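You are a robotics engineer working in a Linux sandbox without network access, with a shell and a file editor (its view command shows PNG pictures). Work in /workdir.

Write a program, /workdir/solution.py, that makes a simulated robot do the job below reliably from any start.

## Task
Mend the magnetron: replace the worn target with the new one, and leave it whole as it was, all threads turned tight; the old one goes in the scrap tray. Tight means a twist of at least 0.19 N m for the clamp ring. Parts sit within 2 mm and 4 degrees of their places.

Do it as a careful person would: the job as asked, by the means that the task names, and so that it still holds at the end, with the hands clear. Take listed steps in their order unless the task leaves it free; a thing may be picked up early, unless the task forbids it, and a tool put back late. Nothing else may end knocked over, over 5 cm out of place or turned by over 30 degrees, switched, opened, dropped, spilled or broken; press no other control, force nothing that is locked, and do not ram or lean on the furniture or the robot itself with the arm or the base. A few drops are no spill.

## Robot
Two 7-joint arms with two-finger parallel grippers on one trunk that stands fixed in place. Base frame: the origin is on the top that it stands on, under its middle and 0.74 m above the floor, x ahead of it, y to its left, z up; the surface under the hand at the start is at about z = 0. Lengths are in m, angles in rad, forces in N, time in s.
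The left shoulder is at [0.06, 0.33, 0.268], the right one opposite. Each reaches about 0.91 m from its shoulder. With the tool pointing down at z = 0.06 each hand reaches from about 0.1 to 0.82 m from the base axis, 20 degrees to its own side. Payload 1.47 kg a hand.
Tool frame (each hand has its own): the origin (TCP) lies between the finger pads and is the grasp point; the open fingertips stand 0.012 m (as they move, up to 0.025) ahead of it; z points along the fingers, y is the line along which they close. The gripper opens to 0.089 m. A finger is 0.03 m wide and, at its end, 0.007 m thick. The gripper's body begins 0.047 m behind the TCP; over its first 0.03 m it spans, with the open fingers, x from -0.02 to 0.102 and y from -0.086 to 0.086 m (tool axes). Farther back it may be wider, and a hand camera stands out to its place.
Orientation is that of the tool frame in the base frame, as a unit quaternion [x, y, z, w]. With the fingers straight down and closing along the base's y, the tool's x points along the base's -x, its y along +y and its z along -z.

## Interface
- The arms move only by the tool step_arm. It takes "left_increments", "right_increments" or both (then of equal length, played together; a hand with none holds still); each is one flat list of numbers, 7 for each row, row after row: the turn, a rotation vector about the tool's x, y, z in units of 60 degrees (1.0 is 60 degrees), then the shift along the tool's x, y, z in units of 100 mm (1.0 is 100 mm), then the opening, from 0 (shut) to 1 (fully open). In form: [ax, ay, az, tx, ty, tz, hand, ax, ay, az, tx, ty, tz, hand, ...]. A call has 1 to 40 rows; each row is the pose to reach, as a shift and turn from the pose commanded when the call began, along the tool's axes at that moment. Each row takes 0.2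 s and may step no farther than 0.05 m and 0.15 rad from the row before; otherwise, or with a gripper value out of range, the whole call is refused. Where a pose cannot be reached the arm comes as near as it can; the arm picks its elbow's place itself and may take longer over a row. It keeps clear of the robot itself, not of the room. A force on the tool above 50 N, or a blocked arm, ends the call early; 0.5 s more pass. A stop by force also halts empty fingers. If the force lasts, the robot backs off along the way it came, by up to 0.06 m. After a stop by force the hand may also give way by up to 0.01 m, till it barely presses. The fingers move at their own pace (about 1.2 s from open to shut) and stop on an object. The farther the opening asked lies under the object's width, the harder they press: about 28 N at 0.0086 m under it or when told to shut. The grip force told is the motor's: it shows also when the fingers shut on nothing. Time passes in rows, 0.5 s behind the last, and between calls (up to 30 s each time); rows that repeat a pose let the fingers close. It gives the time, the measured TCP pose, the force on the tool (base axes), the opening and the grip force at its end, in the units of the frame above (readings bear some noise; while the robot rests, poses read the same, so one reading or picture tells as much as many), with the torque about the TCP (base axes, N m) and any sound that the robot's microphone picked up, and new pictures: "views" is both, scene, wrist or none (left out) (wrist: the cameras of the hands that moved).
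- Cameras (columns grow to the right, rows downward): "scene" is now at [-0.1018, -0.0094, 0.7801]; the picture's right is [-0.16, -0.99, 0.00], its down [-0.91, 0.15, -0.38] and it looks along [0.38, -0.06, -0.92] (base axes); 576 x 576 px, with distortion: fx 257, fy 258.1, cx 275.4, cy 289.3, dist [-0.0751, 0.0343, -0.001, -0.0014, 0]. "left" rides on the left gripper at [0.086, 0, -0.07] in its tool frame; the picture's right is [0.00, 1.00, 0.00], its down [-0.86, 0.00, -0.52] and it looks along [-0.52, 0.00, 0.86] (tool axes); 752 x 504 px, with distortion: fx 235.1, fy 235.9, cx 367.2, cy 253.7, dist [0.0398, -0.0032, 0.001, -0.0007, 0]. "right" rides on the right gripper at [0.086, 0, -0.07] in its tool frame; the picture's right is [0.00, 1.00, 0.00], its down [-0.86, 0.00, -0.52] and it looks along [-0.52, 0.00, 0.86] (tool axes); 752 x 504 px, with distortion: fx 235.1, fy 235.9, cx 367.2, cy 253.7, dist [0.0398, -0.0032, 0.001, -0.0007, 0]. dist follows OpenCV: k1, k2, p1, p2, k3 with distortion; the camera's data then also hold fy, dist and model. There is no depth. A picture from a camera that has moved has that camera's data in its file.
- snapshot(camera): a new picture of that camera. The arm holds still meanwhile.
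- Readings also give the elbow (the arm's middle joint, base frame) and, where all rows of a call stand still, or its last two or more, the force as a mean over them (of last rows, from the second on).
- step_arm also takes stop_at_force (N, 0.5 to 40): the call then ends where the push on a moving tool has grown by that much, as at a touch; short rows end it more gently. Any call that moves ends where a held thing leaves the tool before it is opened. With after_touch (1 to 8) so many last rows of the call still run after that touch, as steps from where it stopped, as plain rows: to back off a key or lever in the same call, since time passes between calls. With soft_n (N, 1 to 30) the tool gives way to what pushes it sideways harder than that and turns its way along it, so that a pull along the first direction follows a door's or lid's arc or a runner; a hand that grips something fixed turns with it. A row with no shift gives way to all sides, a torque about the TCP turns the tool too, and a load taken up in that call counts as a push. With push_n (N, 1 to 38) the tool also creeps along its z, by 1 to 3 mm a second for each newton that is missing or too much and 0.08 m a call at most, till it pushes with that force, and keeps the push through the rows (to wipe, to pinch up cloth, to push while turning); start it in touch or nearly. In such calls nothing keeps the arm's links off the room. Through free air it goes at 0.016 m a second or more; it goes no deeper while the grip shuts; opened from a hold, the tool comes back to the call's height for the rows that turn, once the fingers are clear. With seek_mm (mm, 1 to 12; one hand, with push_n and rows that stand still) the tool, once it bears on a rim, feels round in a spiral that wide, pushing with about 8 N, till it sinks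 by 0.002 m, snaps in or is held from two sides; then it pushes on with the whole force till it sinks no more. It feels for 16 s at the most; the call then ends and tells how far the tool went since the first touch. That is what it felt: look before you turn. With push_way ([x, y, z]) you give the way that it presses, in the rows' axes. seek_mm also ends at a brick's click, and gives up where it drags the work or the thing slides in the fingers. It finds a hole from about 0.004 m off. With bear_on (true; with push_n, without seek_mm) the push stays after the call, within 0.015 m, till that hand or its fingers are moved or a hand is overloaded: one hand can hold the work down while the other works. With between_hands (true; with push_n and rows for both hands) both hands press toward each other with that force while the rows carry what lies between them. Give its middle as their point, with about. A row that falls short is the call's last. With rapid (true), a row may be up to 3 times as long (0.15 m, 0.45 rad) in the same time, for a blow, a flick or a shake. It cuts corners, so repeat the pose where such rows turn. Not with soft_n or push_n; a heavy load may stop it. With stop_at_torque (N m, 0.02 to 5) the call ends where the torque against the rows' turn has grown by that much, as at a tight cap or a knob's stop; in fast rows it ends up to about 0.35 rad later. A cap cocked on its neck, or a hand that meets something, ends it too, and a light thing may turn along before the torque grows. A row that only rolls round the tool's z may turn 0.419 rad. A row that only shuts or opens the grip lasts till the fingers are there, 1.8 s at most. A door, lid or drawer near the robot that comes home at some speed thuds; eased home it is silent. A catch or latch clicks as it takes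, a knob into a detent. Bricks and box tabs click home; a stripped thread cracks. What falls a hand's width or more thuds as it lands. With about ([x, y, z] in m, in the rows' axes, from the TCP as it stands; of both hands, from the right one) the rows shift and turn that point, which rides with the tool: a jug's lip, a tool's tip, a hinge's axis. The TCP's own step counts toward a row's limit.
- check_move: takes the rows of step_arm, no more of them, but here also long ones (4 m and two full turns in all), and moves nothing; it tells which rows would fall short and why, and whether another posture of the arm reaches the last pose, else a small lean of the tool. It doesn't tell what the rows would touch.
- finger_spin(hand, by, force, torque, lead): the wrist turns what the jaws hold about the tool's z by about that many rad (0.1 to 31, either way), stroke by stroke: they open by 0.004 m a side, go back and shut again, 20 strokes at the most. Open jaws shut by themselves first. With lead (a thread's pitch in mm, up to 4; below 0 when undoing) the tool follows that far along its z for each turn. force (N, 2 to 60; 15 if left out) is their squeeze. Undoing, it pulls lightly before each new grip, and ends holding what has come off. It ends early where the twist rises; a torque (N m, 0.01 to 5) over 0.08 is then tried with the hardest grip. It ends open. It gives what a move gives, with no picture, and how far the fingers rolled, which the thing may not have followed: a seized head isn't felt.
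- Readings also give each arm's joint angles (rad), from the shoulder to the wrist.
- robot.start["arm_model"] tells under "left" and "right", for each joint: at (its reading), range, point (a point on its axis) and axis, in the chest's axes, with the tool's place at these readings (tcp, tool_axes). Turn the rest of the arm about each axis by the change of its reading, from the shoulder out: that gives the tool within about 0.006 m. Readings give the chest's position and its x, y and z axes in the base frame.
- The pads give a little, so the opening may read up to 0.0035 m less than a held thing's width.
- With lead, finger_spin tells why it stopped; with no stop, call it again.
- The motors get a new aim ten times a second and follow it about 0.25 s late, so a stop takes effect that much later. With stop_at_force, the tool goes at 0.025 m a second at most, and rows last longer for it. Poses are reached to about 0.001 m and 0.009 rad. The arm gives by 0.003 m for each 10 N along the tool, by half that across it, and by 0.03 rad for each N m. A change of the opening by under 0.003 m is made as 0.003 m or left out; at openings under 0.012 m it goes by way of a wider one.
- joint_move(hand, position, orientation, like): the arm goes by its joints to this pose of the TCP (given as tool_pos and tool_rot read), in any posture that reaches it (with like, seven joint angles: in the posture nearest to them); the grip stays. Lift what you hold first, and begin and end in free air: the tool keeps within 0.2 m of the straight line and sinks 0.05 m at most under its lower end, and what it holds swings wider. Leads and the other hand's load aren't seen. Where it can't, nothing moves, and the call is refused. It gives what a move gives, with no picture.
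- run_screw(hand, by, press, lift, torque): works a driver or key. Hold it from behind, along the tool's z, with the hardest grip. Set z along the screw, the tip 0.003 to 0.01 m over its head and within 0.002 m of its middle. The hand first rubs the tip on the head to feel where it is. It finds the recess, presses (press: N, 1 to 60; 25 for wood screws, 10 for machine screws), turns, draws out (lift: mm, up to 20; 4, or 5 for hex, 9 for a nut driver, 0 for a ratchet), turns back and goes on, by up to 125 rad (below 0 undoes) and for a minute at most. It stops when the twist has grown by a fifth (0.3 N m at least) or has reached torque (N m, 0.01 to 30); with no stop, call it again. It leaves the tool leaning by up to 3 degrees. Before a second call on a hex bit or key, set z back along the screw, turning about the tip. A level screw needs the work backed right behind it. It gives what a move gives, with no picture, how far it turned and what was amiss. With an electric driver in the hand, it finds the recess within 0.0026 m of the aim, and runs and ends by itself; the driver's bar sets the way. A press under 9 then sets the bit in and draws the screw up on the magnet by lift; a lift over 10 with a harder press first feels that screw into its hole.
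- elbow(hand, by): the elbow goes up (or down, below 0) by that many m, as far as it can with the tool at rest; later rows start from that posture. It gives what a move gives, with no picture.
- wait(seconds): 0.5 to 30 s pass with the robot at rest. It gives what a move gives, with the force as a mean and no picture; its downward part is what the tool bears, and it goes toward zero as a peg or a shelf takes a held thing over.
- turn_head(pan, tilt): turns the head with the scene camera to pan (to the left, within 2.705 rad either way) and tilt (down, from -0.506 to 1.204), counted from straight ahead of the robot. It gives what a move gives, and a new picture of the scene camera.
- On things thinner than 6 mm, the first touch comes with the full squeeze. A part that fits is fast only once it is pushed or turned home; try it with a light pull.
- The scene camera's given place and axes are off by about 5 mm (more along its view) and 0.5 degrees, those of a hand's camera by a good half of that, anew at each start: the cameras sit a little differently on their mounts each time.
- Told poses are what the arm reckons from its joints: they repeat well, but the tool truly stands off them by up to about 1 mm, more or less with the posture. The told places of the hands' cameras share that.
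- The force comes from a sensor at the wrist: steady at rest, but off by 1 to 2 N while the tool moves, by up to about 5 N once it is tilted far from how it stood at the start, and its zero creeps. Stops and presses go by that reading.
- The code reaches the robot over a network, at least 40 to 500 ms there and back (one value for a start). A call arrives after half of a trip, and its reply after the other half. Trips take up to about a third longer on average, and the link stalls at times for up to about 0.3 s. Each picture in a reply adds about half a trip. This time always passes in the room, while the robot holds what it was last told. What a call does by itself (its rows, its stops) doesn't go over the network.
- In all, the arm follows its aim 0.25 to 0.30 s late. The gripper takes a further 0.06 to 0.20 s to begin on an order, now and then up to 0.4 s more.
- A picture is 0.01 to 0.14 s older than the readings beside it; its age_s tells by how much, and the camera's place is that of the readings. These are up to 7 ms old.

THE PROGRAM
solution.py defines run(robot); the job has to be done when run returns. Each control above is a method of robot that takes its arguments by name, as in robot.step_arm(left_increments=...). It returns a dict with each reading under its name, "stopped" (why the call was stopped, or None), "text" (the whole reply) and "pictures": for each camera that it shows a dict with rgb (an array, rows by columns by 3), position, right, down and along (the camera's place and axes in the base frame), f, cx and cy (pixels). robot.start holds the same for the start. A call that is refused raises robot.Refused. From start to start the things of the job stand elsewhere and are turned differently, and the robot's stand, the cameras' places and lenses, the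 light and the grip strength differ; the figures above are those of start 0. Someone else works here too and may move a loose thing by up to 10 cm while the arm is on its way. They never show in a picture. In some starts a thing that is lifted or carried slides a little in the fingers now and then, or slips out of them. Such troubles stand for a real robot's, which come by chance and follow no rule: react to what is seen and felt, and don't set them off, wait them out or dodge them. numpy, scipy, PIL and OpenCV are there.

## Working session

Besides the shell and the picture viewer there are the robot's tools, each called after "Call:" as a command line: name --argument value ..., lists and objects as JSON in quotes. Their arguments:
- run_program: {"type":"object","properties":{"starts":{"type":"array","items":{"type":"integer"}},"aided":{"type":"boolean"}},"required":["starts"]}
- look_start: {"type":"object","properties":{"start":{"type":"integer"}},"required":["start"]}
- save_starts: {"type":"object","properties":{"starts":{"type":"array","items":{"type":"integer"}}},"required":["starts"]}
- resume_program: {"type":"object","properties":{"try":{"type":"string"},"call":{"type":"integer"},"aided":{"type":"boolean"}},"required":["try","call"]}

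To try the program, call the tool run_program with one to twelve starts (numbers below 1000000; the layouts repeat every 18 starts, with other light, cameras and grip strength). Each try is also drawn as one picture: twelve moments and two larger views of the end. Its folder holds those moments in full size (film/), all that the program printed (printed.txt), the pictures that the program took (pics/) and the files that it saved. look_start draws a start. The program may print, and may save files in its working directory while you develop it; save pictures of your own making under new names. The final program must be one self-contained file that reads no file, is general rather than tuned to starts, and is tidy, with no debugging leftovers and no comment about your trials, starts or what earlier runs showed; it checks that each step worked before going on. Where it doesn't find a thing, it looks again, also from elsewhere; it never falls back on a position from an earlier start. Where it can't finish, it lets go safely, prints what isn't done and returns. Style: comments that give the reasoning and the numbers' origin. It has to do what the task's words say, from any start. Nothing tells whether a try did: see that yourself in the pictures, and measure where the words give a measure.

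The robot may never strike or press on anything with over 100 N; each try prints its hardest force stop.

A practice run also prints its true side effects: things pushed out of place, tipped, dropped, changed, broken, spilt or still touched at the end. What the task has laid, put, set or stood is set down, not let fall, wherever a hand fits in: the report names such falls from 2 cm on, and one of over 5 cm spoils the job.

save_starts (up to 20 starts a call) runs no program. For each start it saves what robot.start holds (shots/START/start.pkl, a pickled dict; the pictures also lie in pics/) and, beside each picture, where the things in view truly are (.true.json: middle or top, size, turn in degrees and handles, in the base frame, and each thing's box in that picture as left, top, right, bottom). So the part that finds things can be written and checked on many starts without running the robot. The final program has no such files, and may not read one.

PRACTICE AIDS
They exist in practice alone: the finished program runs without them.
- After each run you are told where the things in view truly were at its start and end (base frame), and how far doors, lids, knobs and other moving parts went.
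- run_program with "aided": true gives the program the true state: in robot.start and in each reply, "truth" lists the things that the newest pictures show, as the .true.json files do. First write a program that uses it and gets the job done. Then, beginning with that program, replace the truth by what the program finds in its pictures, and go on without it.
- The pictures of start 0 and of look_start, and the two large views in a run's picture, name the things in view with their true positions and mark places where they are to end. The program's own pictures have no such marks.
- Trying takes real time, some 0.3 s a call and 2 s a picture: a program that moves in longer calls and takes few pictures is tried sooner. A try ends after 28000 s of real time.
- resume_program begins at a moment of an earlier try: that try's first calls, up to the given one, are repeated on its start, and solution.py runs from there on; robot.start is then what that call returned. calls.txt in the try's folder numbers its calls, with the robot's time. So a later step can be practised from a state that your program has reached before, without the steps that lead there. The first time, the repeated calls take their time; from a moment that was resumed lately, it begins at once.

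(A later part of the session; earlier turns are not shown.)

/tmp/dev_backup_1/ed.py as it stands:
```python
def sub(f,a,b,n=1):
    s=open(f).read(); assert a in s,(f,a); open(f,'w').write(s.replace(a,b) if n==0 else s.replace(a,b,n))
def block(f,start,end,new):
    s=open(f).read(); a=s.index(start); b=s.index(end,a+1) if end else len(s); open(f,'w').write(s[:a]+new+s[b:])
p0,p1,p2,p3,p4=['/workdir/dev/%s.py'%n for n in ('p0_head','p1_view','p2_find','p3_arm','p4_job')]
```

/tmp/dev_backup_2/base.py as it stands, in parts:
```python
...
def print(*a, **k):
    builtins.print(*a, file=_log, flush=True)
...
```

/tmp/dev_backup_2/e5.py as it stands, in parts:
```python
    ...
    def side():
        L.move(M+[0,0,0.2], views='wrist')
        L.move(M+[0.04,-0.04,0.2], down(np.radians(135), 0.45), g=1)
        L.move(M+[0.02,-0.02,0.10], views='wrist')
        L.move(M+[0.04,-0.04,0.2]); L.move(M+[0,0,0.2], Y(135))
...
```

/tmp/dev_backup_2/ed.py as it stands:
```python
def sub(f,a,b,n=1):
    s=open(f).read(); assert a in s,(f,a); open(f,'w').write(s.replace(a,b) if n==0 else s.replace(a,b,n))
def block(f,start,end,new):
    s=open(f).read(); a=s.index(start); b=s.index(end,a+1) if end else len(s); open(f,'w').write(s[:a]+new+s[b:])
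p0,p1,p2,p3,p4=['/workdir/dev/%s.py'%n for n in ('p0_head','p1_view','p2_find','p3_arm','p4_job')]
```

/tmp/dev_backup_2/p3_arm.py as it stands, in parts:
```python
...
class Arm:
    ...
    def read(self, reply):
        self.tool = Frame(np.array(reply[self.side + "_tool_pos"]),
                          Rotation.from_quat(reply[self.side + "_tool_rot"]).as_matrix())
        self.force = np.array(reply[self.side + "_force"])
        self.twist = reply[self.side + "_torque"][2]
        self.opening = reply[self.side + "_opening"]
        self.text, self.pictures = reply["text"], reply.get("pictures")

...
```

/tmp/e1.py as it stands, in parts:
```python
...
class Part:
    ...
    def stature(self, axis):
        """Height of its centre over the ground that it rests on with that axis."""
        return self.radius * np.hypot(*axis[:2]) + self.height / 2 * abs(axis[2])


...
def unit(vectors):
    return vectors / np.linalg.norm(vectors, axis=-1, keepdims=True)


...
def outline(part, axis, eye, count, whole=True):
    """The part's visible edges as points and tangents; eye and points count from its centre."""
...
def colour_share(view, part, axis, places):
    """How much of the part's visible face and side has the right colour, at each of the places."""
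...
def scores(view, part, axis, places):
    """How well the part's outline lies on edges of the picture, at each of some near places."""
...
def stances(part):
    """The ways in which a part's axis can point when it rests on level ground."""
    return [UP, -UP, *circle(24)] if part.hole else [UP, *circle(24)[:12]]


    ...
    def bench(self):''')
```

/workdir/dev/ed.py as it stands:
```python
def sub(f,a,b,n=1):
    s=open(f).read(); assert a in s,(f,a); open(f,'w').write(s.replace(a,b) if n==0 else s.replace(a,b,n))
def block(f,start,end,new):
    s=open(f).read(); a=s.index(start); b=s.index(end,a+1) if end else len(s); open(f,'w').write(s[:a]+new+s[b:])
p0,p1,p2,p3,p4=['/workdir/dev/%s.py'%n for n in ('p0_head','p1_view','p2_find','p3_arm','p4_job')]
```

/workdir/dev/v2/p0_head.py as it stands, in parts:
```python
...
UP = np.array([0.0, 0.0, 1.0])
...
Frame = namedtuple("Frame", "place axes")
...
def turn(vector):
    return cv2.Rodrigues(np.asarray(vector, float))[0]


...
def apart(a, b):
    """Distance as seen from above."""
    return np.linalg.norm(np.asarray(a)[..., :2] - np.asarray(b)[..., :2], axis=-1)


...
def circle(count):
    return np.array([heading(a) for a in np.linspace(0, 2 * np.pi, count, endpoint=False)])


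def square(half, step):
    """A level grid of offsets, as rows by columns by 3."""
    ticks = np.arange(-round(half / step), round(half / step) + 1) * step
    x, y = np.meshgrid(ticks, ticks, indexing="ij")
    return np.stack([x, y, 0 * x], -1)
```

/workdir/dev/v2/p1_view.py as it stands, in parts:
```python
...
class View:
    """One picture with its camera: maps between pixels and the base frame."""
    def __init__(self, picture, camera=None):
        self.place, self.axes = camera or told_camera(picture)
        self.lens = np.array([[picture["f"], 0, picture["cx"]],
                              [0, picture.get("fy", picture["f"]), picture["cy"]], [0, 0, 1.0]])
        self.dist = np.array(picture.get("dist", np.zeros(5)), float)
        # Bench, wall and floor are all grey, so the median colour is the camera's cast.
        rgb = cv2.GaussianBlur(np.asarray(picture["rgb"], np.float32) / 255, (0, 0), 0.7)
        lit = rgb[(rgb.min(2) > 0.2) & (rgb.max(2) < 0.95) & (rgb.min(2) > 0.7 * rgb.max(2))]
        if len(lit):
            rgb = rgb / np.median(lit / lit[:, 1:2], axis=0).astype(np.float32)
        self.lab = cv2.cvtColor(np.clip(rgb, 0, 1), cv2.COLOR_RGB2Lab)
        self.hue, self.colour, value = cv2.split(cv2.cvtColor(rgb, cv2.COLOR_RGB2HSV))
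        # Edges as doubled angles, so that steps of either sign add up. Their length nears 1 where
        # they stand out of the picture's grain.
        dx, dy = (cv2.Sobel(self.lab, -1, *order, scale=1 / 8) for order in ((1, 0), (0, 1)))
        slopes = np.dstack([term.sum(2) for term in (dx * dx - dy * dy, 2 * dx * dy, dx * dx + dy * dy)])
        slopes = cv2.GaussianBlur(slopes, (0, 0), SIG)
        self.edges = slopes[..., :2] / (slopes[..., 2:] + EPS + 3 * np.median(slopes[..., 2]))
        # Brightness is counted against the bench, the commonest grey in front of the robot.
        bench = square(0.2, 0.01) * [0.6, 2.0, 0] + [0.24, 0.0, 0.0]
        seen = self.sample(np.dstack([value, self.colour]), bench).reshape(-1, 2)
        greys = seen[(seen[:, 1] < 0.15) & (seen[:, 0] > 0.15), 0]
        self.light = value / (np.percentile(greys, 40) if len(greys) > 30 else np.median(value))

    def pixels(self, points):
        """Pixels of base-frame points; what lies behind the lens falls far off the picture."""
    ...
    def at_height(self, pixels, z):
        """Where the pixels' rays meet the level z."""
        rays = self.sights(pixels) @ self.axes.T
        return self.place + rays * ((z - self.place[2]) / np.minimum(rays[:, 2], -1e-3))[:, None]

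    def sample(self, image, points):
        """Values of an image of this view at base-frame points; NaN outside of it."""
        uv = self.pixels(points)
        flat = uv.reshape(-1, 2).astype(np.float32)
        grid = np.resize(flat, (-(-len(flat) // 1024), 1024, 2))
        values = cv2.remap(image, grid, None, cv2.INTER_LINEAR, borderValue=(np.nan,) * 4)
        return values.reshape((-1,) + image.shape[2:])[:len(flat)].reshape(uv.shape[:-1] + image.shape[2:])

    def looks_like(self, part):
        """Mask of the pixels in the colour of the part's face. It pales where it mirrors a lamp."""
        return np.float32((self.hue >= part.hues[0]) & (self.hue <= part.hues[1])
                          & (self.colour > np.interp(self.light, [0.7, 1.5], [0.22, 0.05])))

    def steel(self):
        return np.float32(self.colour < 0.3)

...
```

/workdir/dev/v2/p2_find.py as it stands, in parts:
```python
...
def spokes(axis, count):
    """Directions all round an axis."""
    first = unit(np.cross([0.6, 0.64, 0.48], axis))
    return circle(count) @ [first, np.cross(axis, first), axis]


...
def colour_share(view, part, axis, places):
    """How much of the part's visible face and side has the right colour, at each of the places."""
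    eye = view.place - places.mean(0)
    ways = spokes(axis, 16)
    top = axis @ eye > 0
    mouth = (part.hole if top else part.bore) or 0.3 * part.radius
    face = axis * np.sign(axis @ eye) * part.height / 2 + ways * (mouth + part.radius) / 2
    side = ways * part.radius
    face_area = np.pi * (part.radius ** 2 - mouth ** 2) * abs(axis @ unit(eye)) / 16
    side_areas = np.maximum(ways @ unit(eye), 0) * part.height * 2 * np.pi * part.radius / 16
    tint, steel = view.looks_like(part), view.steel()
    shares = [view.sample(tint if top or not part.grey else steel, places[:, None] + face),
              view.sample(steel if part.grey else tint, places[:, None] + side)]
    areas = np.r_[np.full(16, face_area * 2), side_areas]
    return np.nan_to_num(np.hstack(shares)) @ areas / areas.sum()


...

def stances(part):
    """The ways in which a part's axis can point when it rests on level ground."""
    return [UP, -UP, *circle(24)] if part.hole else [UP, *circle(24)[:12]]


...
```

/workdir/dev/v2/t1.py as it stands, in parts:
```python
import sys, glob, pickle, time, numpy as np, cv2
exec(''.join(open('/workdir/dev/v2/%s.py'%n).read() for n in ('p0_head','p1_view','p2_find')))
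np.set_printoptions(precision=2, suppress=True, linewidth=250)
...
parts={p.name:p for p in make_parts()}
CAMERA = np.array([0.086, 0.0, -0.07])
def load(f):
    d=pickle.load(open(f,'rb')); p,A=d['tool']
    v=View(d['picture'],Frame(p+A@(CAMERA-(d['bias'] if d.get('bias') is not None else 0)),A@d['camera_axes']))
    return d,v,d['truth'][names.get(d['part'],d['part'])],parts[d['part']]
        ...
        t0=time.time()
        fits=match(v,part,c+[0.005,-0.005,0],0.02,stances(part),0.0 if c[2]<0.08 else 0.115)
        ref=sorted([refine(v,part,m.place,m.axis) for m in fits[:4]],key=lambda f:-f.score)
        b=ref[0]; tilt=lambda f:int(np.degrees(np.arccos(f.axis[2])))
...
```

```bash
cd /workdir && cat > /tmp/e2.py <<'EOF'
exec(open('/workdir/dev/ed.py').read())
q0,q1,q2=['/workdir/dev/v2/%s.py'%n for n in ('p0_head','p1_view','p2_find')]
block(q1,'    def looks_like','    def steel','''    def looks_like(self, part):
        """Mask of the pixels in the colour of the part's top. Mirroring a lamp, it pales and reddens."""
        lowest = part.hues[0] - np.interp(self.light, [1.4, 1.8], [0, 25])
        return np.float32(((self.hue - lowest) % 360 <= part.hues[1] - lowest)
                          & (self.colour > np.interp(self.light, [0.7, 1.5], [0.22, 0.05])))

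''')
sub(q1,'''        self.light = value / (''','''        self.masks = {}
        self.light = value / (''')
sub(q2,'tint, steel = view.looks_like(part), view.steel()','''if part not in view.masks: view.masks[part] = view.looks_like(part), view.steel()
    tint, steel = view.masks[part]''')
block(q2,'def stances',None,'''def stances(part, tilts=0):
    """The ways in which a part's axis can point: on an end, on an end but propped, or on its side."""
    ends = [UP, *unit(UP + 0.35 * circle(tilts))] if tilts else [UP]
    return ends + [-axis for axis in ends] + list(circle(24)) if part.hole else ends + list(circle(24)[:12])


Fit = namedtuple("Fit", "score place axis")


def match(view, part, near, reach, axes, floors):
    """Slides the part over the picture, resting on each floor with each axis. Best matches first."""
    found = []
    for axis in axes:
        fits = []
        for floor in floors:
            middle = view.at_height(view.pixels(near), floor + part.stature(axis))[0]
            places = middle + square(reach, max(1.5 * view.grain(middle), reach / 12)).reshape(-1, 3)
            score = scores(view, part, axis, places)
            fits.append(Fit(float(score.max()), places[np.argmax(score)], axis))
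        found.append(max(fits, key=lambda fit: fit.score))
    return sorted(found, key=lambda fit: -fit.score)


def refine(view, part, place, axis, whole=True):
    """Fits the part to the edges near its outline. Its size gives the distance."""
    start = place
    for window in (4.0, 3.0, 2.5, 2.0, 1.5):
        points, along = outline(part, axis, view.place - place, 72, whole)
        across = unit(np.cross(along, view.place - place - points))
        grain = np.linalg.norm(view.place - place - points, axis=1, keepdims=True) / view.lens[0, 0]
        offsets = np.arange(-window, window + 0.01, 0.25)
        profile = view.sample(view.lab, place + points[:, None] + (across * grain)[:, None] * offsets[:, None])
        edge = np.linalg.norm(np.nan_to_num(profile[:, 4:] - profile[:, :-4]), axis=-1)
        before, peak, after = edge[:, :-2], edge[:, 1:-1], edge[:, 2:]
        shifts = offsets[3:-3] + 0.125 * (before - after) / np.minimum(before - 2 * peak + after, -1e-6)
        worth = ((peak > 1.5) & (peak >= before) & (peak >= after)) * np.sqrt(peak) / (1 + (shifts / window) ** 2)
        shifts, good = shifts[np.arange(len(points)), np.argmax(worth, axis=1)], worth.max(1) > 0
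        moves = np.c_[across, np.cross(points, across)] / grain

        def residuals(x):
            return np.r_[(moves @ x - shifts)[good] / 0.4, (place + x[:3] - start) / 0.02, x[3:] / 0.1]

        x = least_squares(residuals, np.zeros(6), loss="cauchy", x_scale=0.01).x
        place, axis = place + x[:3], turn(x[3:]) @ axis
    share = np.mean(good & (np.abs(moves @ x - shifts) < 0.8))
    return Fit(share * colour_share(view, part, axis, place[None])[0] * evenness(view, part, place, axis), place, axis)


def evenness(view, part, place, axis):
    """How much of a ring's top is one flat face. Its underside has a thin rim and a step there."""
    if not part.hole or axis @ unit(view.place - place) < 0.5:
        return 1.0
    top, ways = place + axis * part.height / 2, spokes(axis, 32)
    across = [view.sample(view.lab, top + ways * radius) for radius in np.linspace(part.hole, part.radius, 6)[1:-1]]
    return np.mean(np.ptp(np.nan_to_num(across), axis=0).max(1) < EVEN)
EVEN = 8
''')
EOF
python3 /tmp/e2.py && sed -i 's/stances(part),0.0 if c\[2\]<0.08 else 0.115)/stances(part,6),[0.0,0.01] if c[2]<0.08 else [0.1,0.11,0.12])/; s/fits\[:4\]\]/fits[:6]]/' dev/v2/t1.py && python3 dev/v2/t1.py $(ls runs/018_start{3,5,6,7,12,13}/drop_ring_?_[12].pkl runs/018_start{3,5,6,7,12,13,11}/drop_shield_?_[12].pkl runs/018_start{5,6,7,12,13}/drop_{worn,new}_?_1.pkl 2>/dev/null) | sed 's/| match.*| fit/fit/'
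```

```text
11/drop_shield_0_1.pkl true 177 fit [(0.66, 179), (0.39, 166), (0.35, 163), (0.33, 165), (0.33, 164), (0.2, 95)] err [ 4. -4. -1.] 0.5s
11/drop_shield_0_2.pkl true 177 fit [(0.75, 179), (0.44, 160), (0.4, 168), (0.35, 168), (0.34, 158), (0.34, 161)] err [ 4. -2. -1.] 0.6s
12/drop_ring_0_1.pkl true 180 fit [(0.7, 177), (0.52, 168), (0.47, 160), (0.02, 14), (0.0, 1), (0.0, 39)] err [ 1. -1. -2.] 0.6s
12/drop_ring_0_2.pkl true 180 fit [(0.76, 172), (0.48, 164), (0.47, 165), (0.05, 4), (0.04, 20), (0.02, 19)] err [ 1. -1. -3.] 0.6s
12/drop_shield_0_1.pkl true 90 fit [(0.75, 90), (0.72, 89), (0.54, 91), (0.41, 179), (0.37, 159), (0.33, 159)] err [-0.  1. -5.] 0.6s
12/drop_shield_0_2.pkl true 90 fit [(0.62, 90), (0.42, 86), (0.4, 91), (0.4, 90), (0.35, 93), (0.31, 86)] err [-1. -0. -4.] 0.6s
12/drop_worn_0_1.pkl true 0 fit [(0.97, 15), (0.97, 18), (0.97, 17), (0.95, 2), (0.95, 2), (0.93, 2)] err [-0. -2. -0.] 0.3s
12/drop_worn_1_1.pkl true 0 fit [(0.99, 16), (0.99, 16), (0.99, 16), (0.95, 1), (0.95, 1), (0.95, 1)] err [ 0. -2. -1.] 0.2s
12/drop_worn_2_1.pkl true 180 fit [(0.94, 1), (0.93, 1), (0.93, 1), (0.93, 2), (0.8, 18), (0.66, 5)] err [ 0. -1. -4.] 0.2s
13/drop_ring_0_1.pkl true 0 fit [(0.89, 0), (0.89, 0), (0.89, 0), (0.89, 0), (0.88, 0), (0.53, 178)] err [-0. -1. -5.] 0.5s
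13/drop_ring_0_2.pkl true 0 fit [(0.53, 0), (0.53, 0), (0.53, 0), (0.52, 165), (0.49, 0), (0.4, 166)] err [-0. -1. -5.] 0.6s
13/drop_shield_0_1.pkl true 90 fit [(0.77, 85), (0.68, 94), (0.63, 91), (0.52, 88), (0.5, 86), (0.39, 163)] err [-1. -1. -3.] 0.5s
13/drop_shield_0_2.pkl true 90 fit [(0.89, 89), (0.88, 89), (0.82, 90), (0.8, 90), (0.41, 90), (0.4, 90)] err [ 0. -1. -3.] 0.5s
13/drop_worn_0_1.pkl true 180 fit [(0.98, 1), (0.98, 1), (0.98, 1), (0.98, 1), (0.96, 21), (0.94, 20)] err [-0. -0. -5.] 0.3s
3/drop_ring_0_1.pkl true 24 fit [(0.69, 24), (0.44, 161), (0.29, 162), (0.17, 26), (0.14, 6), (0.11, 23)] err [ 0.  0. -1.] 0.8s
3/drop_ring_0_2.pkl true 24 fit [(0.5, 158), (0.36, 157), (0.19, 21), (0.18, 2), (0.13, 24), (0.12, 20)] err [-0.  1. -2.] 0.8s
3/drop_shield_0_1.pkl true 10 fit [(0.7, 10), (0.68, 7), (0.42, 11), (0.38, 163), (0.33, 178), (0.17, 19)] err [ 0.  0. -1.] 0.6s
3/drop_shield_0_2.pkl true 10 fit [(0.7, 12), (0.68, 12), (0.47, 24), (0.39, 6), (0.34, 4), (0.18, 14)] err [-1. -2. -4.] 0.5s
5/drop_new_0_1.pkl true 0 fit [(0.99, 18), (0.96, 20), (0.94, 17), (0.92, 1), (0.72, 4), (0.34, 28)] err [-1.  2. -7.] 0.3s
5/drop_ring_0_1.pkl true 0 fit [(0.95, 1), (0.94, 1), (0.93, 1), (0.93, 1), (0.48, 178), (0.18, 19)] err [-0.  0. -5.] 0.5s
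5/drop_ring_0_2.pkl true 0 fit [(0.54, 1), (0.54, 1), (0.54, 1), (0.53, 1), (0.48, 179), (0.41, 167)] err [-2. -1. -6.] 0.5s
5/drop_ring_1_1.pkl true 0 fit [(0.93, 1), (0.93, 1), (0.92, 1), (0.92, 1), (0.92, 1), (0.91, 1)] err [ 0.  1. -5.] 0.5s
5/drop_ring_1_2.pkl true 0 fit [(0.6, 155), (0.54, 1), (0.54, 0), (0.53, 0), (0.47, 179), (0.04, 24)] err [-1.  1.  3.] 0.5s
5/drop_ring_2_1.pkl true 168 fit [(0.56, 178), (0.5, 160), (0.46, 154), (0.46, 159), (0.07, 20), (0.06, 16)] err [2. 1. 1.] 0.6s
5/drop_ring_2_2.pkl true 168 fit [(0.64, 159), (0.61, 175), (0.61, 159), (0.54, 162), (0.04, 28), (0.0, 13)] err [-1. -0. -2.] 0.5s
5/drop_shield_0_1.pkl true 180 fit [(0.66, 178), (0.47, 168), (0.46, 168), (0.38, 161), (0.37, 163), (0.2, 100)] err [ 1.  1. -0.] 0.5s
5/drop_shield_0_2.pkl true 180 fit [(0.75, 179), (0.48, 162), (0.39, 163), (0.34, 164), (0.31, 167), (0.29, 161)] err [-0.  2. -1.] 0.6s
5/drop_worn_0_1.pkl true 0 fit [(0.98, 16), (0.98, 16), (0.96, 14), (0.96, 0), (0.95, 0), (0.94, 0)] err [ 3. -0.  1.] 0.3s
6/drop_new_0_1.pkl true 0 fit [(0.94, 1), (0.94, 1), (0.93, 1), (0.93, 1), (0.93, 1), (0.93, 1)] err [ 2. -1. -2.] 0.2s
6/drop_ring_0_1.pkl true 0 fit [(0.49, 0), (0.47, 0), (0.47, 0), (0.19, 11), (0.19, 10), (0.05, 17)] err [ 1. -0. -4.] 0.6s
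6/drop_ring_0_2.pkl true 0 fit [(0.81, 1), (0.78, 1), (0.47, 178), (0.23, 9), (0.16, 30), (0.14, 35)] err [ 1.  0. -3.] 0.6s
6/drop_ring_1_1.pkl true 90 fit [(0.8, 90), (0.79, 90), (0.68, 90), (0.66, 89), (0.05, 24), (0.04, 9)] err [ 1. -0. -4.] 0.5s
6/drop_ring_1_2.pkl true 90 fit [(0.91, 89), (0.9, 89), (0.9, 90), (0.89, 90), (0.18, 101), (0.11, 79)] err [ 1.  3. -2.] 0.5s
6/drop_shield_0_1.pkl true 90 fit [(0.73, 88), (0.63, 90), (0.34, 86), (0.33, 90), (0.28, 96), (0.26, 163)] err [ 0.  0. -2.] 0.6s
6/drop_shield_0_2.pkl true 90 fit [(0.71, 88), (0.43, 91), (0.31, 177), (0.28, 158), (0.24, 160), (0.21, 161)] err [-2. -1. -5.] 0.6s
6/drop_worn_0_1.pkl true 180 fit [(0.99, 21), (0.97, 22), (0.96, 14), (0.96, 18), (0.72, 12), (0.36, 18)] err [ -2.   1. -11.] 0.3s
7/drop_new_0_1.pkl true 0 fit [(0.98, 22), (0.94, 16), (0.94, 16), (0.93, 19), (0.69, 14), (0.23, 54)] err [ 0.  0. -4.] 0.3s
7/drop_ring_0_1.pkl true 162 fit [(0.82, 151), (0.77, 165), (0.51, 154), (0.32, 4), (0.14, 16), (0.06, 17)] err [ 3. -1.  2.] 0.5s
7/drop_ring_0_2.pkl true 162 fit [(0.75, 159), (0.74, 166), (0.69, 162), (0.47, 162), (0.01, 22), (0.0, 18)] err [ 3.  1. -1.] 0.5s
7/drop_shield_0_1.pkl true 180 fit [(0.62, 179), (0.35, 166), (0.34, 166), (0.31, 161), (0.3, 163), (0.27, 162)] err [ 2. -1.  1.] 0.5s
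7/drop_shield_0_2.pkl true 180 fit [(0.72, 179), (0.4, 156), (0.4, 163), (0.4, 88), (0.39, 167), (0.34, 160)] err [2. 1. 0.] 0.5s
7/drop_worn_0_1.pkl true 18 fit [(0.83, 14), (0.83, 21), (0.79, 15), (0.77, 14), (0.73, 27), (0.64, 21)] err [ 1. -1. -7.] 0.3s
```

```bash
cd /workdir && cat > dev/v2/t3.py <<'EOF'
exec(open('/workdir/dev/v2/t1.py').read().split("if __name__")[0])
part=parts['ring']
for f in sorted(glob.glob('runs/018_start*/drop_ring_?_[12].pkl')+glob.glob('runs/01[78]*/dump_*.pkl')):
    d=pickle.load(open(f,'rb'))
    if d['part']!='ring' or 'start9' in f or 'start11' in f: continue
    t=d['truth']['clamp ring'] if 'drop' in f else d['truth']
    if t['tilt']==90: continue
    p,A=d['tool']; v=View(d['picture'],Frame(p+A@CAMERA,A@d['camera_axes'])); c=np.array(t['centre'])
    out=[]
    for m in match(v,part,c,0.01,[a for a in stances(part,6) if a[2]>0.5],[c[2]-0.009])[:2]:
        r=refine(v,part,m.place,m.axis); top=r.place+r.axis*0.009; ways=spokes(r.axis,32)
        a=np.nan_to_num([v.sample(v.lab,top+ways*q) for q in (0.0200,0.021,0.022,0.023)])
        e=np.linalg.norm(np.ptp(a,axis=0),axis=1)
        out.append(np.percentile(e,[25,50,75]).round())
    print(f[5:],t['tilt'],*out)
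EOF
python3 dev/v2/t3.py
```

```text
017_start1/dump_074.pkl 0 [ 3.  6. 21.] [ 7. 12. 33.]
017_start1/dump_131.pkl 0 [3. 4. 6.] [12. 19. 31.]
017_start2/dump_074.pkl 0 [2. 4. 6.] [ 4. 14. 30.]
017_start2/dump_133.pkl 0 [3. 5. 7.] [13. 26. 35.]
017_start2/dump_345.pkl 0 [3. 4. 7.] [ 5. 10. 15.]
017_start2/dump_347.pkl 0 [2. 5. 7.] [ 6. 17. 30.]
017_start2/dump_355.pkl 0 [ 4.  7. 12.] [ 5.  8. 17.]
017_start2/dump_361.pkl 0 [ 3.  6. 15.] [ 3. 11. 22.]
017_start2/dump_408.pkl 0 [2. 4. 6.] [ 2.  7. 18.]
017_start4/dump_074.pkl 0 [2. 4. 5.] [ 5. 10. 24.]
017_start4/dump_133.pkl 0 [3. 4. 6.] [10. 21. 30.]
017_start4/dump_206.pkl 0 [3. 4. 6.] [10. 21. 30.]
017_start4/dump_208.pkl 0 [2. 4. 5.] [ 6. 17. 31.]
017_start4/dump_216.pkl 1 [ 5.  7. 12.] [ 7. 13. 30.]
017_start4/dump_224.pkl 0 [ 3.  6. 11.] [ 5.  8. 22.]
017_start4/dump_269.pkl 0 [3. 4. 5.] [ 4.  6. 15.]
018_start12/drop_ring_0_1.pkl 180 [29. 41. 54.] [26. 31. 44.]
018_start12/drop_ring_0_2.pkl 180 [18. 27. 34.] [13. 23. 34.]
018_start12/dump_080.pkl 0 [2. 4. 5.] [ 5.  9. 32.]
018_start13/drop_ring_0_1.pkl 0 [2. 3. 4.] [ 4. 13. 29.]
018_start13/drop_ring_0_2.pkl 0 [5. 7. 8.] [ 2.  7. 39.]
018_start13/dump_080.pkl 0 [3. 4. 5.] [ 6. 13. 32.]
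018_start13/dump_149.pkl 0 [3. 4. 6.] [10. 17. 43.]
018_start13/dump_151.pkl 0 [3. 4. 5.] [ 3.  5. 14.]
018_start13/dump_167.pkl 0 [3. 6. 7.] [11. 27. 40.]
018_start3/drop_ring_0_1.pkl 24 [ 7. 22. 48.] [ 3.  7. 14.]
018_start3/drop_ring_0_2.pkl 24 [ 2.  5. 17.] [ 2.  4. 11.]
018_start3/dump_080.pkl 0 [ 5.  9. 41.] [ 4. 10. 26.]
018_start5/drop_ring_0_1.pkl 0 [3. 4. 4.] [2. 3. 4.]
018_start5/drop_ring_0_2.pkl 0 [5. 6. 9.] [5. 6. 9.]
018_start5/drop_ring_1_1.pkl 0 [2. 3. 4.] [ 3.  5. 33.]
018_start5/drop_ring_1_2.pkl 0 [4. 6. 9.] [ 8. 12. 43.]
018_start5/drop_ring_2_1.pkl 168 [19. 31. 43.] [25. 38. 41.]
018_start5/drop_ring_2_2.pkl 168 [20. 47. 51.] [12. 17. 40.]
018_start5/dump_080.pkl 0 [2. 3. 6.] [ 5. 11. 39.]
018_start5/dump_149.pkl 0 [2. 3. 4.] [ 4.  9. 18.]
018_start5/dump_151.pkl 0 [3. 5. 6.] [ 5.  9. 39.]
018_start5/dump_174.pkl 0 [3. 4. 6.] [ 5. 10. 17.]
018_start5/dump_176.pkl 0 [3. 5. 6.] [ 4. 14. 39.]
018_start6/drop_ring_0_1.pkl 0 [1. 3. 5.] [1. 3. 7.]
018_start6/drop_ring_0_2.pkl 0 [2. 5. 6.] [ 8. 15. 39.]
018_start6/dump_080.pkl 0 [2. 4. 5.] [ 4.  6. 14.]
018_start6/dump_149.pkl 0 [2. 4. 4.] [ 6. 11. 23.]
018_start6/dump_151.pkl 0 [2. 3. 3.] [ 2.  7. 21.]
018_start7/drop_ring_0_1.pkl 162 [ 9. 23. 38.] [16. 45. 53.]
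018_start7/drop_ring_0_2.pkl 162 [18. 34. 41.] [14. 33. 46.]
018_start7/dump_080.pkl 0 [ 3.  6. 28.] [ 3. 14. 30.]
```

```bash
cd /workdir && cat > /tmp/e3.py <<'EOF'
exec(open('/workdir/dev/ed.py').read())
q0,q1,q2=['/workdir/dev/v2/%s.py'%n for n in ('p0_head','p1_view','p2_find')]
block(q2,'def evenness',None,'''def right_end(view, part, place, axis):
    """How well the end in view tells a ring's top, one flat face, from the thin rim of its underside."""
    facing = axis @ unit(view.place - place)
    if not part.hole or abs(facing) < 0.5:
        return 1.0
    end, ways = place + np.sign(facing) * axis * part.height / 2, spokes(axis, 32)
    across = [view.sample(view.lab, end + ways * radius)
              for radius in np.linspace(part.hole + 0.0022, part.radius - 0.0015, 4)]
    # Across the face the colour changes by about 5 Lab units, across the rim by 30.
    flat = np.linalg.norm(np.ptp(np.nan_to_num(across), axis=0), axis=1) < 14
    return np.mean(flat == (facing > 0))


def candidates(view, part, floor, axes):
    """The best matches in each patch of the part's colour, or else of edges, over the bench."""
    tiles = (square(0.8, 0.04) + [0.3, 0.0, floor + part.height / 2]).reshape(-1, 3)
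    tiles = tiles[(tiles[:, 0] > -0.05) & (tiles[:, 0] < 0.55)]
    signs = np.linalg.norm(view.edges, axis=2) > 0.6 if part.grey else view.looks_like(part) > 0
    near = np.nan_to_num(view.sample(np.float32(signs), tiles[:, None] + square(0.036, 0.004).reshape(-1, 3)))
    return [match(view, part, tile, 0.02, axes, [floor])[0] for tile in tiles[near.mean(1) > 0.08]]
''')
sub(q2,'evenness(view','right_end(view')
EOF
python3 /tmp/e3.py && cat > dev/v2/t4.py <<'EOF'
exec(open('/workdir/dev/v2/t1.py').read().split("if __name__")[0])
from multiprocessing import Pool
cv2.setNumThreads(1)
def one(f):
    d,v,t,part=load(f); c=np.array(t['centre']); out=[]
    for view in (v, View(d['scene'])):
        t0=time.time(); found=sorted(candidates(view,part,0.0,stances(part)),key=lambda m:-m.score)
        hit=[m for m in found if apart(m.place,c)<0.02]; miss=[m for m in found if apart(m.place,c)>0.04]
        out.append('%s true %s n=%d %.1fs hit %.2f | '%(f[14:],t['tilt'],len(found),time.time()-t0,hit[0].score if hit else 0)+' '.join('%.2f@(%d,%d)'%(m.score,*(m.place[:2]*1000)) for m in miss[:5]))
    return '\n'.join(out)
with Pool(4) as p: print('\n'.join(p.map(one,sys.argv[1:])))
EOF
nproc; python3 dev/v2/t4.py $(ls runs/018_start{3,5,6,7,12,13,11}/drop_shield_?_0.pkl runs/018_start{5,6,7,12}/drop_ring_?_0.pkl runs/018_start{5,6,7}/drop_{new,worn}_0_0.pkl)
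```

```text
2
11/drop_shield_0_0.pkl true 177 n=232 30.7s hit 0.93 | 0.55@(-35,-435) 0.55@(81,291) 0.53@(-35,247) 0.53@(53,178) 0.53@(177,-62)
11/drop_shield_0_0.pkl true 177 n=395 22.4s hit 0.60 | 0.63@(150,-55) 0.60@(351,125) 0.60@(185,223) 0.59@(547,640) 0.59@(185,221)
12/drop_ring_0_0.pkl true 180 n=6 0.7s hit 0.86 | 
12/drop_ring_0_0.pkl true 180 n=14 0.9s hit 0.64 | 0.32@(285,-360) 0.26@(279,-355) 0.15@(538,-458) 0.10@(282,-332) 0.10@(281,-372)
12/drop_shield_0_0.pkl true 90 n=208 28.7s hit 0.56 | 0.60@(42,377) 0.54@(-35,439) 0.54@(46,375) 0.50@(42,-185) 0.50@(49,-182)
12/drop_shield_0_0.pkl true 90 n=374 24.1s hit 0.56 | 0.58@(395,-379) 0.57@(180,-217) 0.57@(395,-380) 0.56@(399,-380) 0.55@(398,-378)
13/drop_shield_0_0.pkl true 90 n=206 16.1s hit 0.53 | 0.58@(440,220) 0.56@(438,199) 0.55@(79,291) 0.54@(-7,216) 0.51@(185,26)
13/drop_shield_0_0.pkl true 90 n=356 16.1s hit 0.59 | 0.62@(395,170) 0.61@(399,170) 0.60@(542,130) 0.58@(539,626) 0.53@(157,21)
3/drop_shield_0_0.pkl true 10 n=223 28.7s hit 0.63 | 0.57@(4,216) 0.57@(5,215) 0.54@(83,153) 0.53@(83,-350) 0.53@(-35,-440)
3/drop_shield_0_0.pkl true 10 n=361 22.0s hit 0.60 | 0.61@(539,633) 0.57@(369,130) 0.54@(550,749) 0.52@(545,148) 0.51@(507,84)
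5/drop_new_0_0.pkl true 0 n=30 1.1s hit 0.90 | 0.84@(235,153) 0.75@(239,151) 0.61@(440,180) 0.59@(441,178) 0.58@(442,179)
5/drop_new_0_0.pkl true 0 n=36 1.1s hit 0.90 | 0.85@(469,146) 0.80@(236,151) 0.75@(239,151) 0.71@(470,143) 0.67@(469,138)
5/drop_ring_0_0.pkl true 0 n=9 1.6s hit 0.92 | 0.18@(206,-21) 0.18@(207,-22) 0.17@(209,-24) 0.17@(209,-25) 0.05@(278,92)
5/drop_ring_0_0.pkl true 0 n=12 1.4s hit 0.91 | 0.26@(216,-32) 0.13@(217,-15) 0.03@(232,-43) 0.01@(544,-688)
5/drop_ring_1_0.pkl true 0 n=11 1.8s hit 0.91 | 0.19@(210,-23) 0.19@(209,-24) 0.18@(209,-24) 0.18@(207,-22) 0.07@(241,184)
5/drop_ring_1_0.pkl true 0 n=10 1.1s hit 0.90 | 0.26@(216,-32) 0.13@(217,-15) 0.01@(538,-688)
5/drop_ring_2_0.pkl true 168 n=9 1.6s hit 0.82 | 0.21@(207,-22) 0.20@(206,-24) 0.19@(207,-22)
5/drop_ring_2_0.pkl true 168 n=9 1.0s hit 0.83 | 0.18@(216,-32) 0.02@(538,-688)
5/drop_shield_0_0.pkl true 180 n=227 26.2s hit 0.86 | 0.55@(221,-48) 0.55@(75,295) 0.54@(-35,-440) 0.54@(-3,236) 0.54@(31,142)
5/drop_shield_0_0.pkl true 180 n=338 22.2s hit 0.68 | 0.65@(437,137) 0.65@(437,137) 0.62@(441,137) 0.61@(441,141) 0.57@(550,53)
5/drop_worn_0_0.pkl true 0 n=29 1.1s hit 0.85 | 0.83@(204,-27) 0.65@(198,-26) 0.61@(441,178) 0.60@(440,174) 0.58@(441,178)
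5/drop_worn_0_0.pkl true 0 n=35 1.1s hit 0.80 | 0.91@(220,-32) 0.85@(469,146) 0.70@(470,143) 0.67@(469,138) 0.61@(484,309)
6/drop_new_0_0.pkl true 0 n=36 1.4s hit 0.92 | 0.67@(218,75) 0.57@(380,133) 0.57@(380,132) 0.42@(247,129) 0.42@(243,128)
6/drop_new_0_0.pkl true 0 n=41 1.2s hit 0.91 | 0.89@(215,75) 0.82@(415,115) 0.67@(444,274) 0.59@(197,231) 0.59@(198,231)
6/drop_ring_0_0.pkl true 0 n=8 1.0s hit 0.23 | 0.23@(201,-60) 0.22@(201,-60) 0.21@(199,-59) 0.19@(202,-55)
6/drop_ring_0_0.pkl true 0 n=13 1.0s hit 0.87 | 0.53@(200,-60) 0.51@(203,-60) 0.49@(200,-59) 0.47@(203,-63) 0.17@(546,141)
6/drop_ring_1_0.pkl true 90 n=10 1.2s hit 0.74 | 0.22@(201,-60) 0.21@(201,-60) 0.20@(202,-57) 0.20@(207,-61)
6/drop_ring_1_0.pkl true 90 n=11 0.8s hit 0.37 | 0.54@(200,-60) 0.53@(203,-60) 0.51@(203,-63) 0.49@(200,-59) 0.15@(546,146)
6/drop_shield_0_0.pkl true 90 n=239 16.8s hit 0.70 | 0.55@(4,239) 0.54@(45,139) 0.53@(47,137) 0.53@(85,294) 0.52@(47,-317)
6/drop_shield_0_0.pkl true 90 n=350 15.5s hit 0.51 | 0.61@(551,634) 0.60@(384,110) 0.55@(539,309) 0.54@(551,24) 0.52@(342,512)
6/drop_worn_0_0.pkl true 180 n=38 0.9s hit 0.66 | 0.87@(193,-56) 0.73@(199,-55) 0.65@(193,-61) 0.63@(199,-59) 0.58@(380,132)
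6/drop_worn_0_0.pkl true 180 n=41 0.7s hit 0.89 | 0.90@(207,-63) 0.90@(207,-61) 0.82@(415,115) 0.78@(200,-60) 0.78@(200,-63)
7/drop_new_0_0.pkl true 0 n=27 1.0s hit 0.89 | 0.44@(359,194) 0.42@(223,166) 0.42@(347,188) 0.35@(183,406) 0.34@(418,290)
7/drop_new_0_0.pkl true 0 n=33 0.9s hit 0.85 | 0.78@(390,170) 0.72@(398,170) 0.66@(395,178) 0.65@(398,178) 0.61@(477,325)
7/drop_ring_0_0.pkl true 162 n=11 1.1s hit 0.70 | 0.20@(207,28) 0.20@(208,28) 0.06@(200,52) 0.04@(208,53)
7/drop_ring_0_0.pkl true 162 n=8 0.5s hit 0.47 | 0.18@(549,179) 0.16@(544,201) 0.02@(547,-691)
7/drop_shield_0_0.pkl true 180 n=224 15.2s hit 0.80 | 0.57@(93,-343) 0.57@(4,228) 0.55@(5,-411) 0.55@(-11,-424) 0.53@(84,287)
7/drop_shield_0_0.pkl true 180 n=321 13.3s hit 0.52 | 0.58@(369,159) 0.57@(502,119) 0.56@(530,119) 0.55@(553,639) 0.51@(63,4)
7/drop_worn_0_0.pkl true 18 n=30 0.7s hit 0.30 | 0.78@(194,37) 0.66@(200,34) 0.43@(223,166) 0.42@(359,194) 0.41@(347,188)
7/drop_worn_0_0.pkl true 18 n=35 0.6s hit 0.63 | 0.85@(215,35) 0.78@(390,170) 0.72@(398,170) 0.66@(395,178) 0.65@(398,178)
```

```bash
cd /workdir && cat > /tmp/e4.py <<'EOF'
exec(open('/workdir/dev/ed.py').read())
q0,q1,q2=['/workdir/dev/v2/%s.py'%n for n in ('p0_head','p1_view','p2_find')]
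block(q2,'def candidates',None,'''def candidates(view, part, floor, axes):
    """The best match in each 40 mm tile of the bench that shows a sign of the part.

    The sign is its colour, or for a grey part an edge amid bare bench.
    """
    tiles = (square(0.8, 0.04) + [0.3, 0.0, floor + part.height / 2]).reshape(-1, 3)
    tiles = tiles[(tiles[:, 0] > -0.05) & (tiles[:, 0] < 0.5)]
    edges = np.linalg.norm(view.edges, axis=2) > 0.5
    bare = view.bench() * ~edges
    def share(image, offsets):
        return np.nan_to_num(view.sample(np.float32(image), tiles[:, None] + offsets.reshape(-1, 3))).mean(1)
    if part.grey:
        signs = (share(edges, square(0.036, 0.003)) > 0.08) & (share(bare, square(0.06, 0.005)) > 0.25)
    else:
        signs = share(view.looks_like(part), square(0.036, 0.003)) > 0.04
    found = [match(view, part, tile, 0.02, axes, [floor])[0] for tile in tiles[signs]]
    if part.grey:
        found = [f._replace(score=f.score * np.sqrt(np.nan_to_num(view.sample(bare, f.place + 0.045 * spokes(unit(view.place - f.place), 32))).mean())) for f in found]
    return found
''')
EOF
python3 /tmp/e4.py && sed -i 's/Pool(4)/Pool(2)/' dev/v2/t4.py && python3 dev/v2/t4.py $(ls runs/018_start{3,5,6,7,12,13,11}/drop_shield_?_0.pkl)
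```

```text
11/drop_shield_0_0.pkl true 177 n=196 9.5s hit 0.91 | 0.40@(177,-62) 0.37@(142,-646) 0.37@(42,185) 0.36@(177,-60) 0.36@(-35,247)
11/drop_shield_0_0.pkl true 177 n=180 6.3s hit 0.39 | 0.38@(384,596) 0.38@(403,636) 0.35@(357,550) 0.34@(337,510) 0.33@(399,-107)
12/drop_shield_0_0.pkl true 90 n=140 6.6s hit 0.41 | 0.37@(42,-185) 0.35@(49,-182) 0.33@(292,-319) 0.32@(0,-220) 0.29@(5,-217)
12/drop_shield_0_0.pkl true 90 n=164 6.7s hit 0.32 | 0.39@(67,4) 0.38@(383,-591) 0.37@(343,-517) 0.37@(355,-534) 0.36@(399,-624)
13/drop_shield_0_0.pkl true 90 n=195 10.7s hit 0.52 | 0.41@(-7,216) 0.39@(185,26) 0.39@(133,-668) 0.37@(138,-655) 0.37@(5,204)
13/drop_shield_0_0.pkl true 90 n=175 6.8s hit 0.35 | 0.39@(383,596) 0.38@(398,624) 0.38@(59,-4) 0.34@(337,511) 0.33@(359,551)
3/drop_shield_0_0.pkl true 10 n=187 10.4s hit 0.42 | 0.40@(-35,-440) 0.40@(4,216) 0.39@(5,215) 0.39@(138,-659) 0.38@(138,-655)
3/drop_shield_0_0.pkl true 10 n=167 6.4s hit 0.47 | 0.38@(332,511) 0.38@(383,602) 0.37@(213,-53) 0.36@(63,4) 0.35@(326,499)
5/drop_shield_0_0.pkl true 180 n=185 10.3s hit 0.79 | 0.43@(221,-48) 0.42@(142,-651) 0.39@(-35,-440) 0.37@(138,-664) 0.37@(38,138)
5/drop_shield_0_0.pkl true 180 n=171 7.2s hit 0.51 | 0.39@(377,586) 0.37@(396,626) 0.37@(452,35) 0.36@(59,0) 0.32@(417,-22)
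6/drop_shield_0_0.pkl true 90 n=177 10.2s hit 0.58 | 0.44@(133,-655) 0.43@(134,-655) 0.40@(194,-119) 0.38@(307,278) 0.35@(307,254)
6/drop_shield_0_0.pkl true 90 n=154 6.5s hit 0.45 | 0.39@(377,575) 0.37@(400,619) 0.36@(461,14) 0.36@(390,4) 0.36@(475,21)
7/drop_shield_0_0.pkl true 180 n=189 10.0s hit 0.52 | 0.41@(138,-673) 0.39@(4,228) 0.38@(147,-651) 0.35@(321,226) 0.34@(337,292)
7/drop_shield_0_0.pkl true 180 n=159 5.9s hit 0.37 | 0.37@(395,609) 0.37@(410,636) 0.33@(359,539) 0.33@(349,522) 0.32@(213,-318)
```

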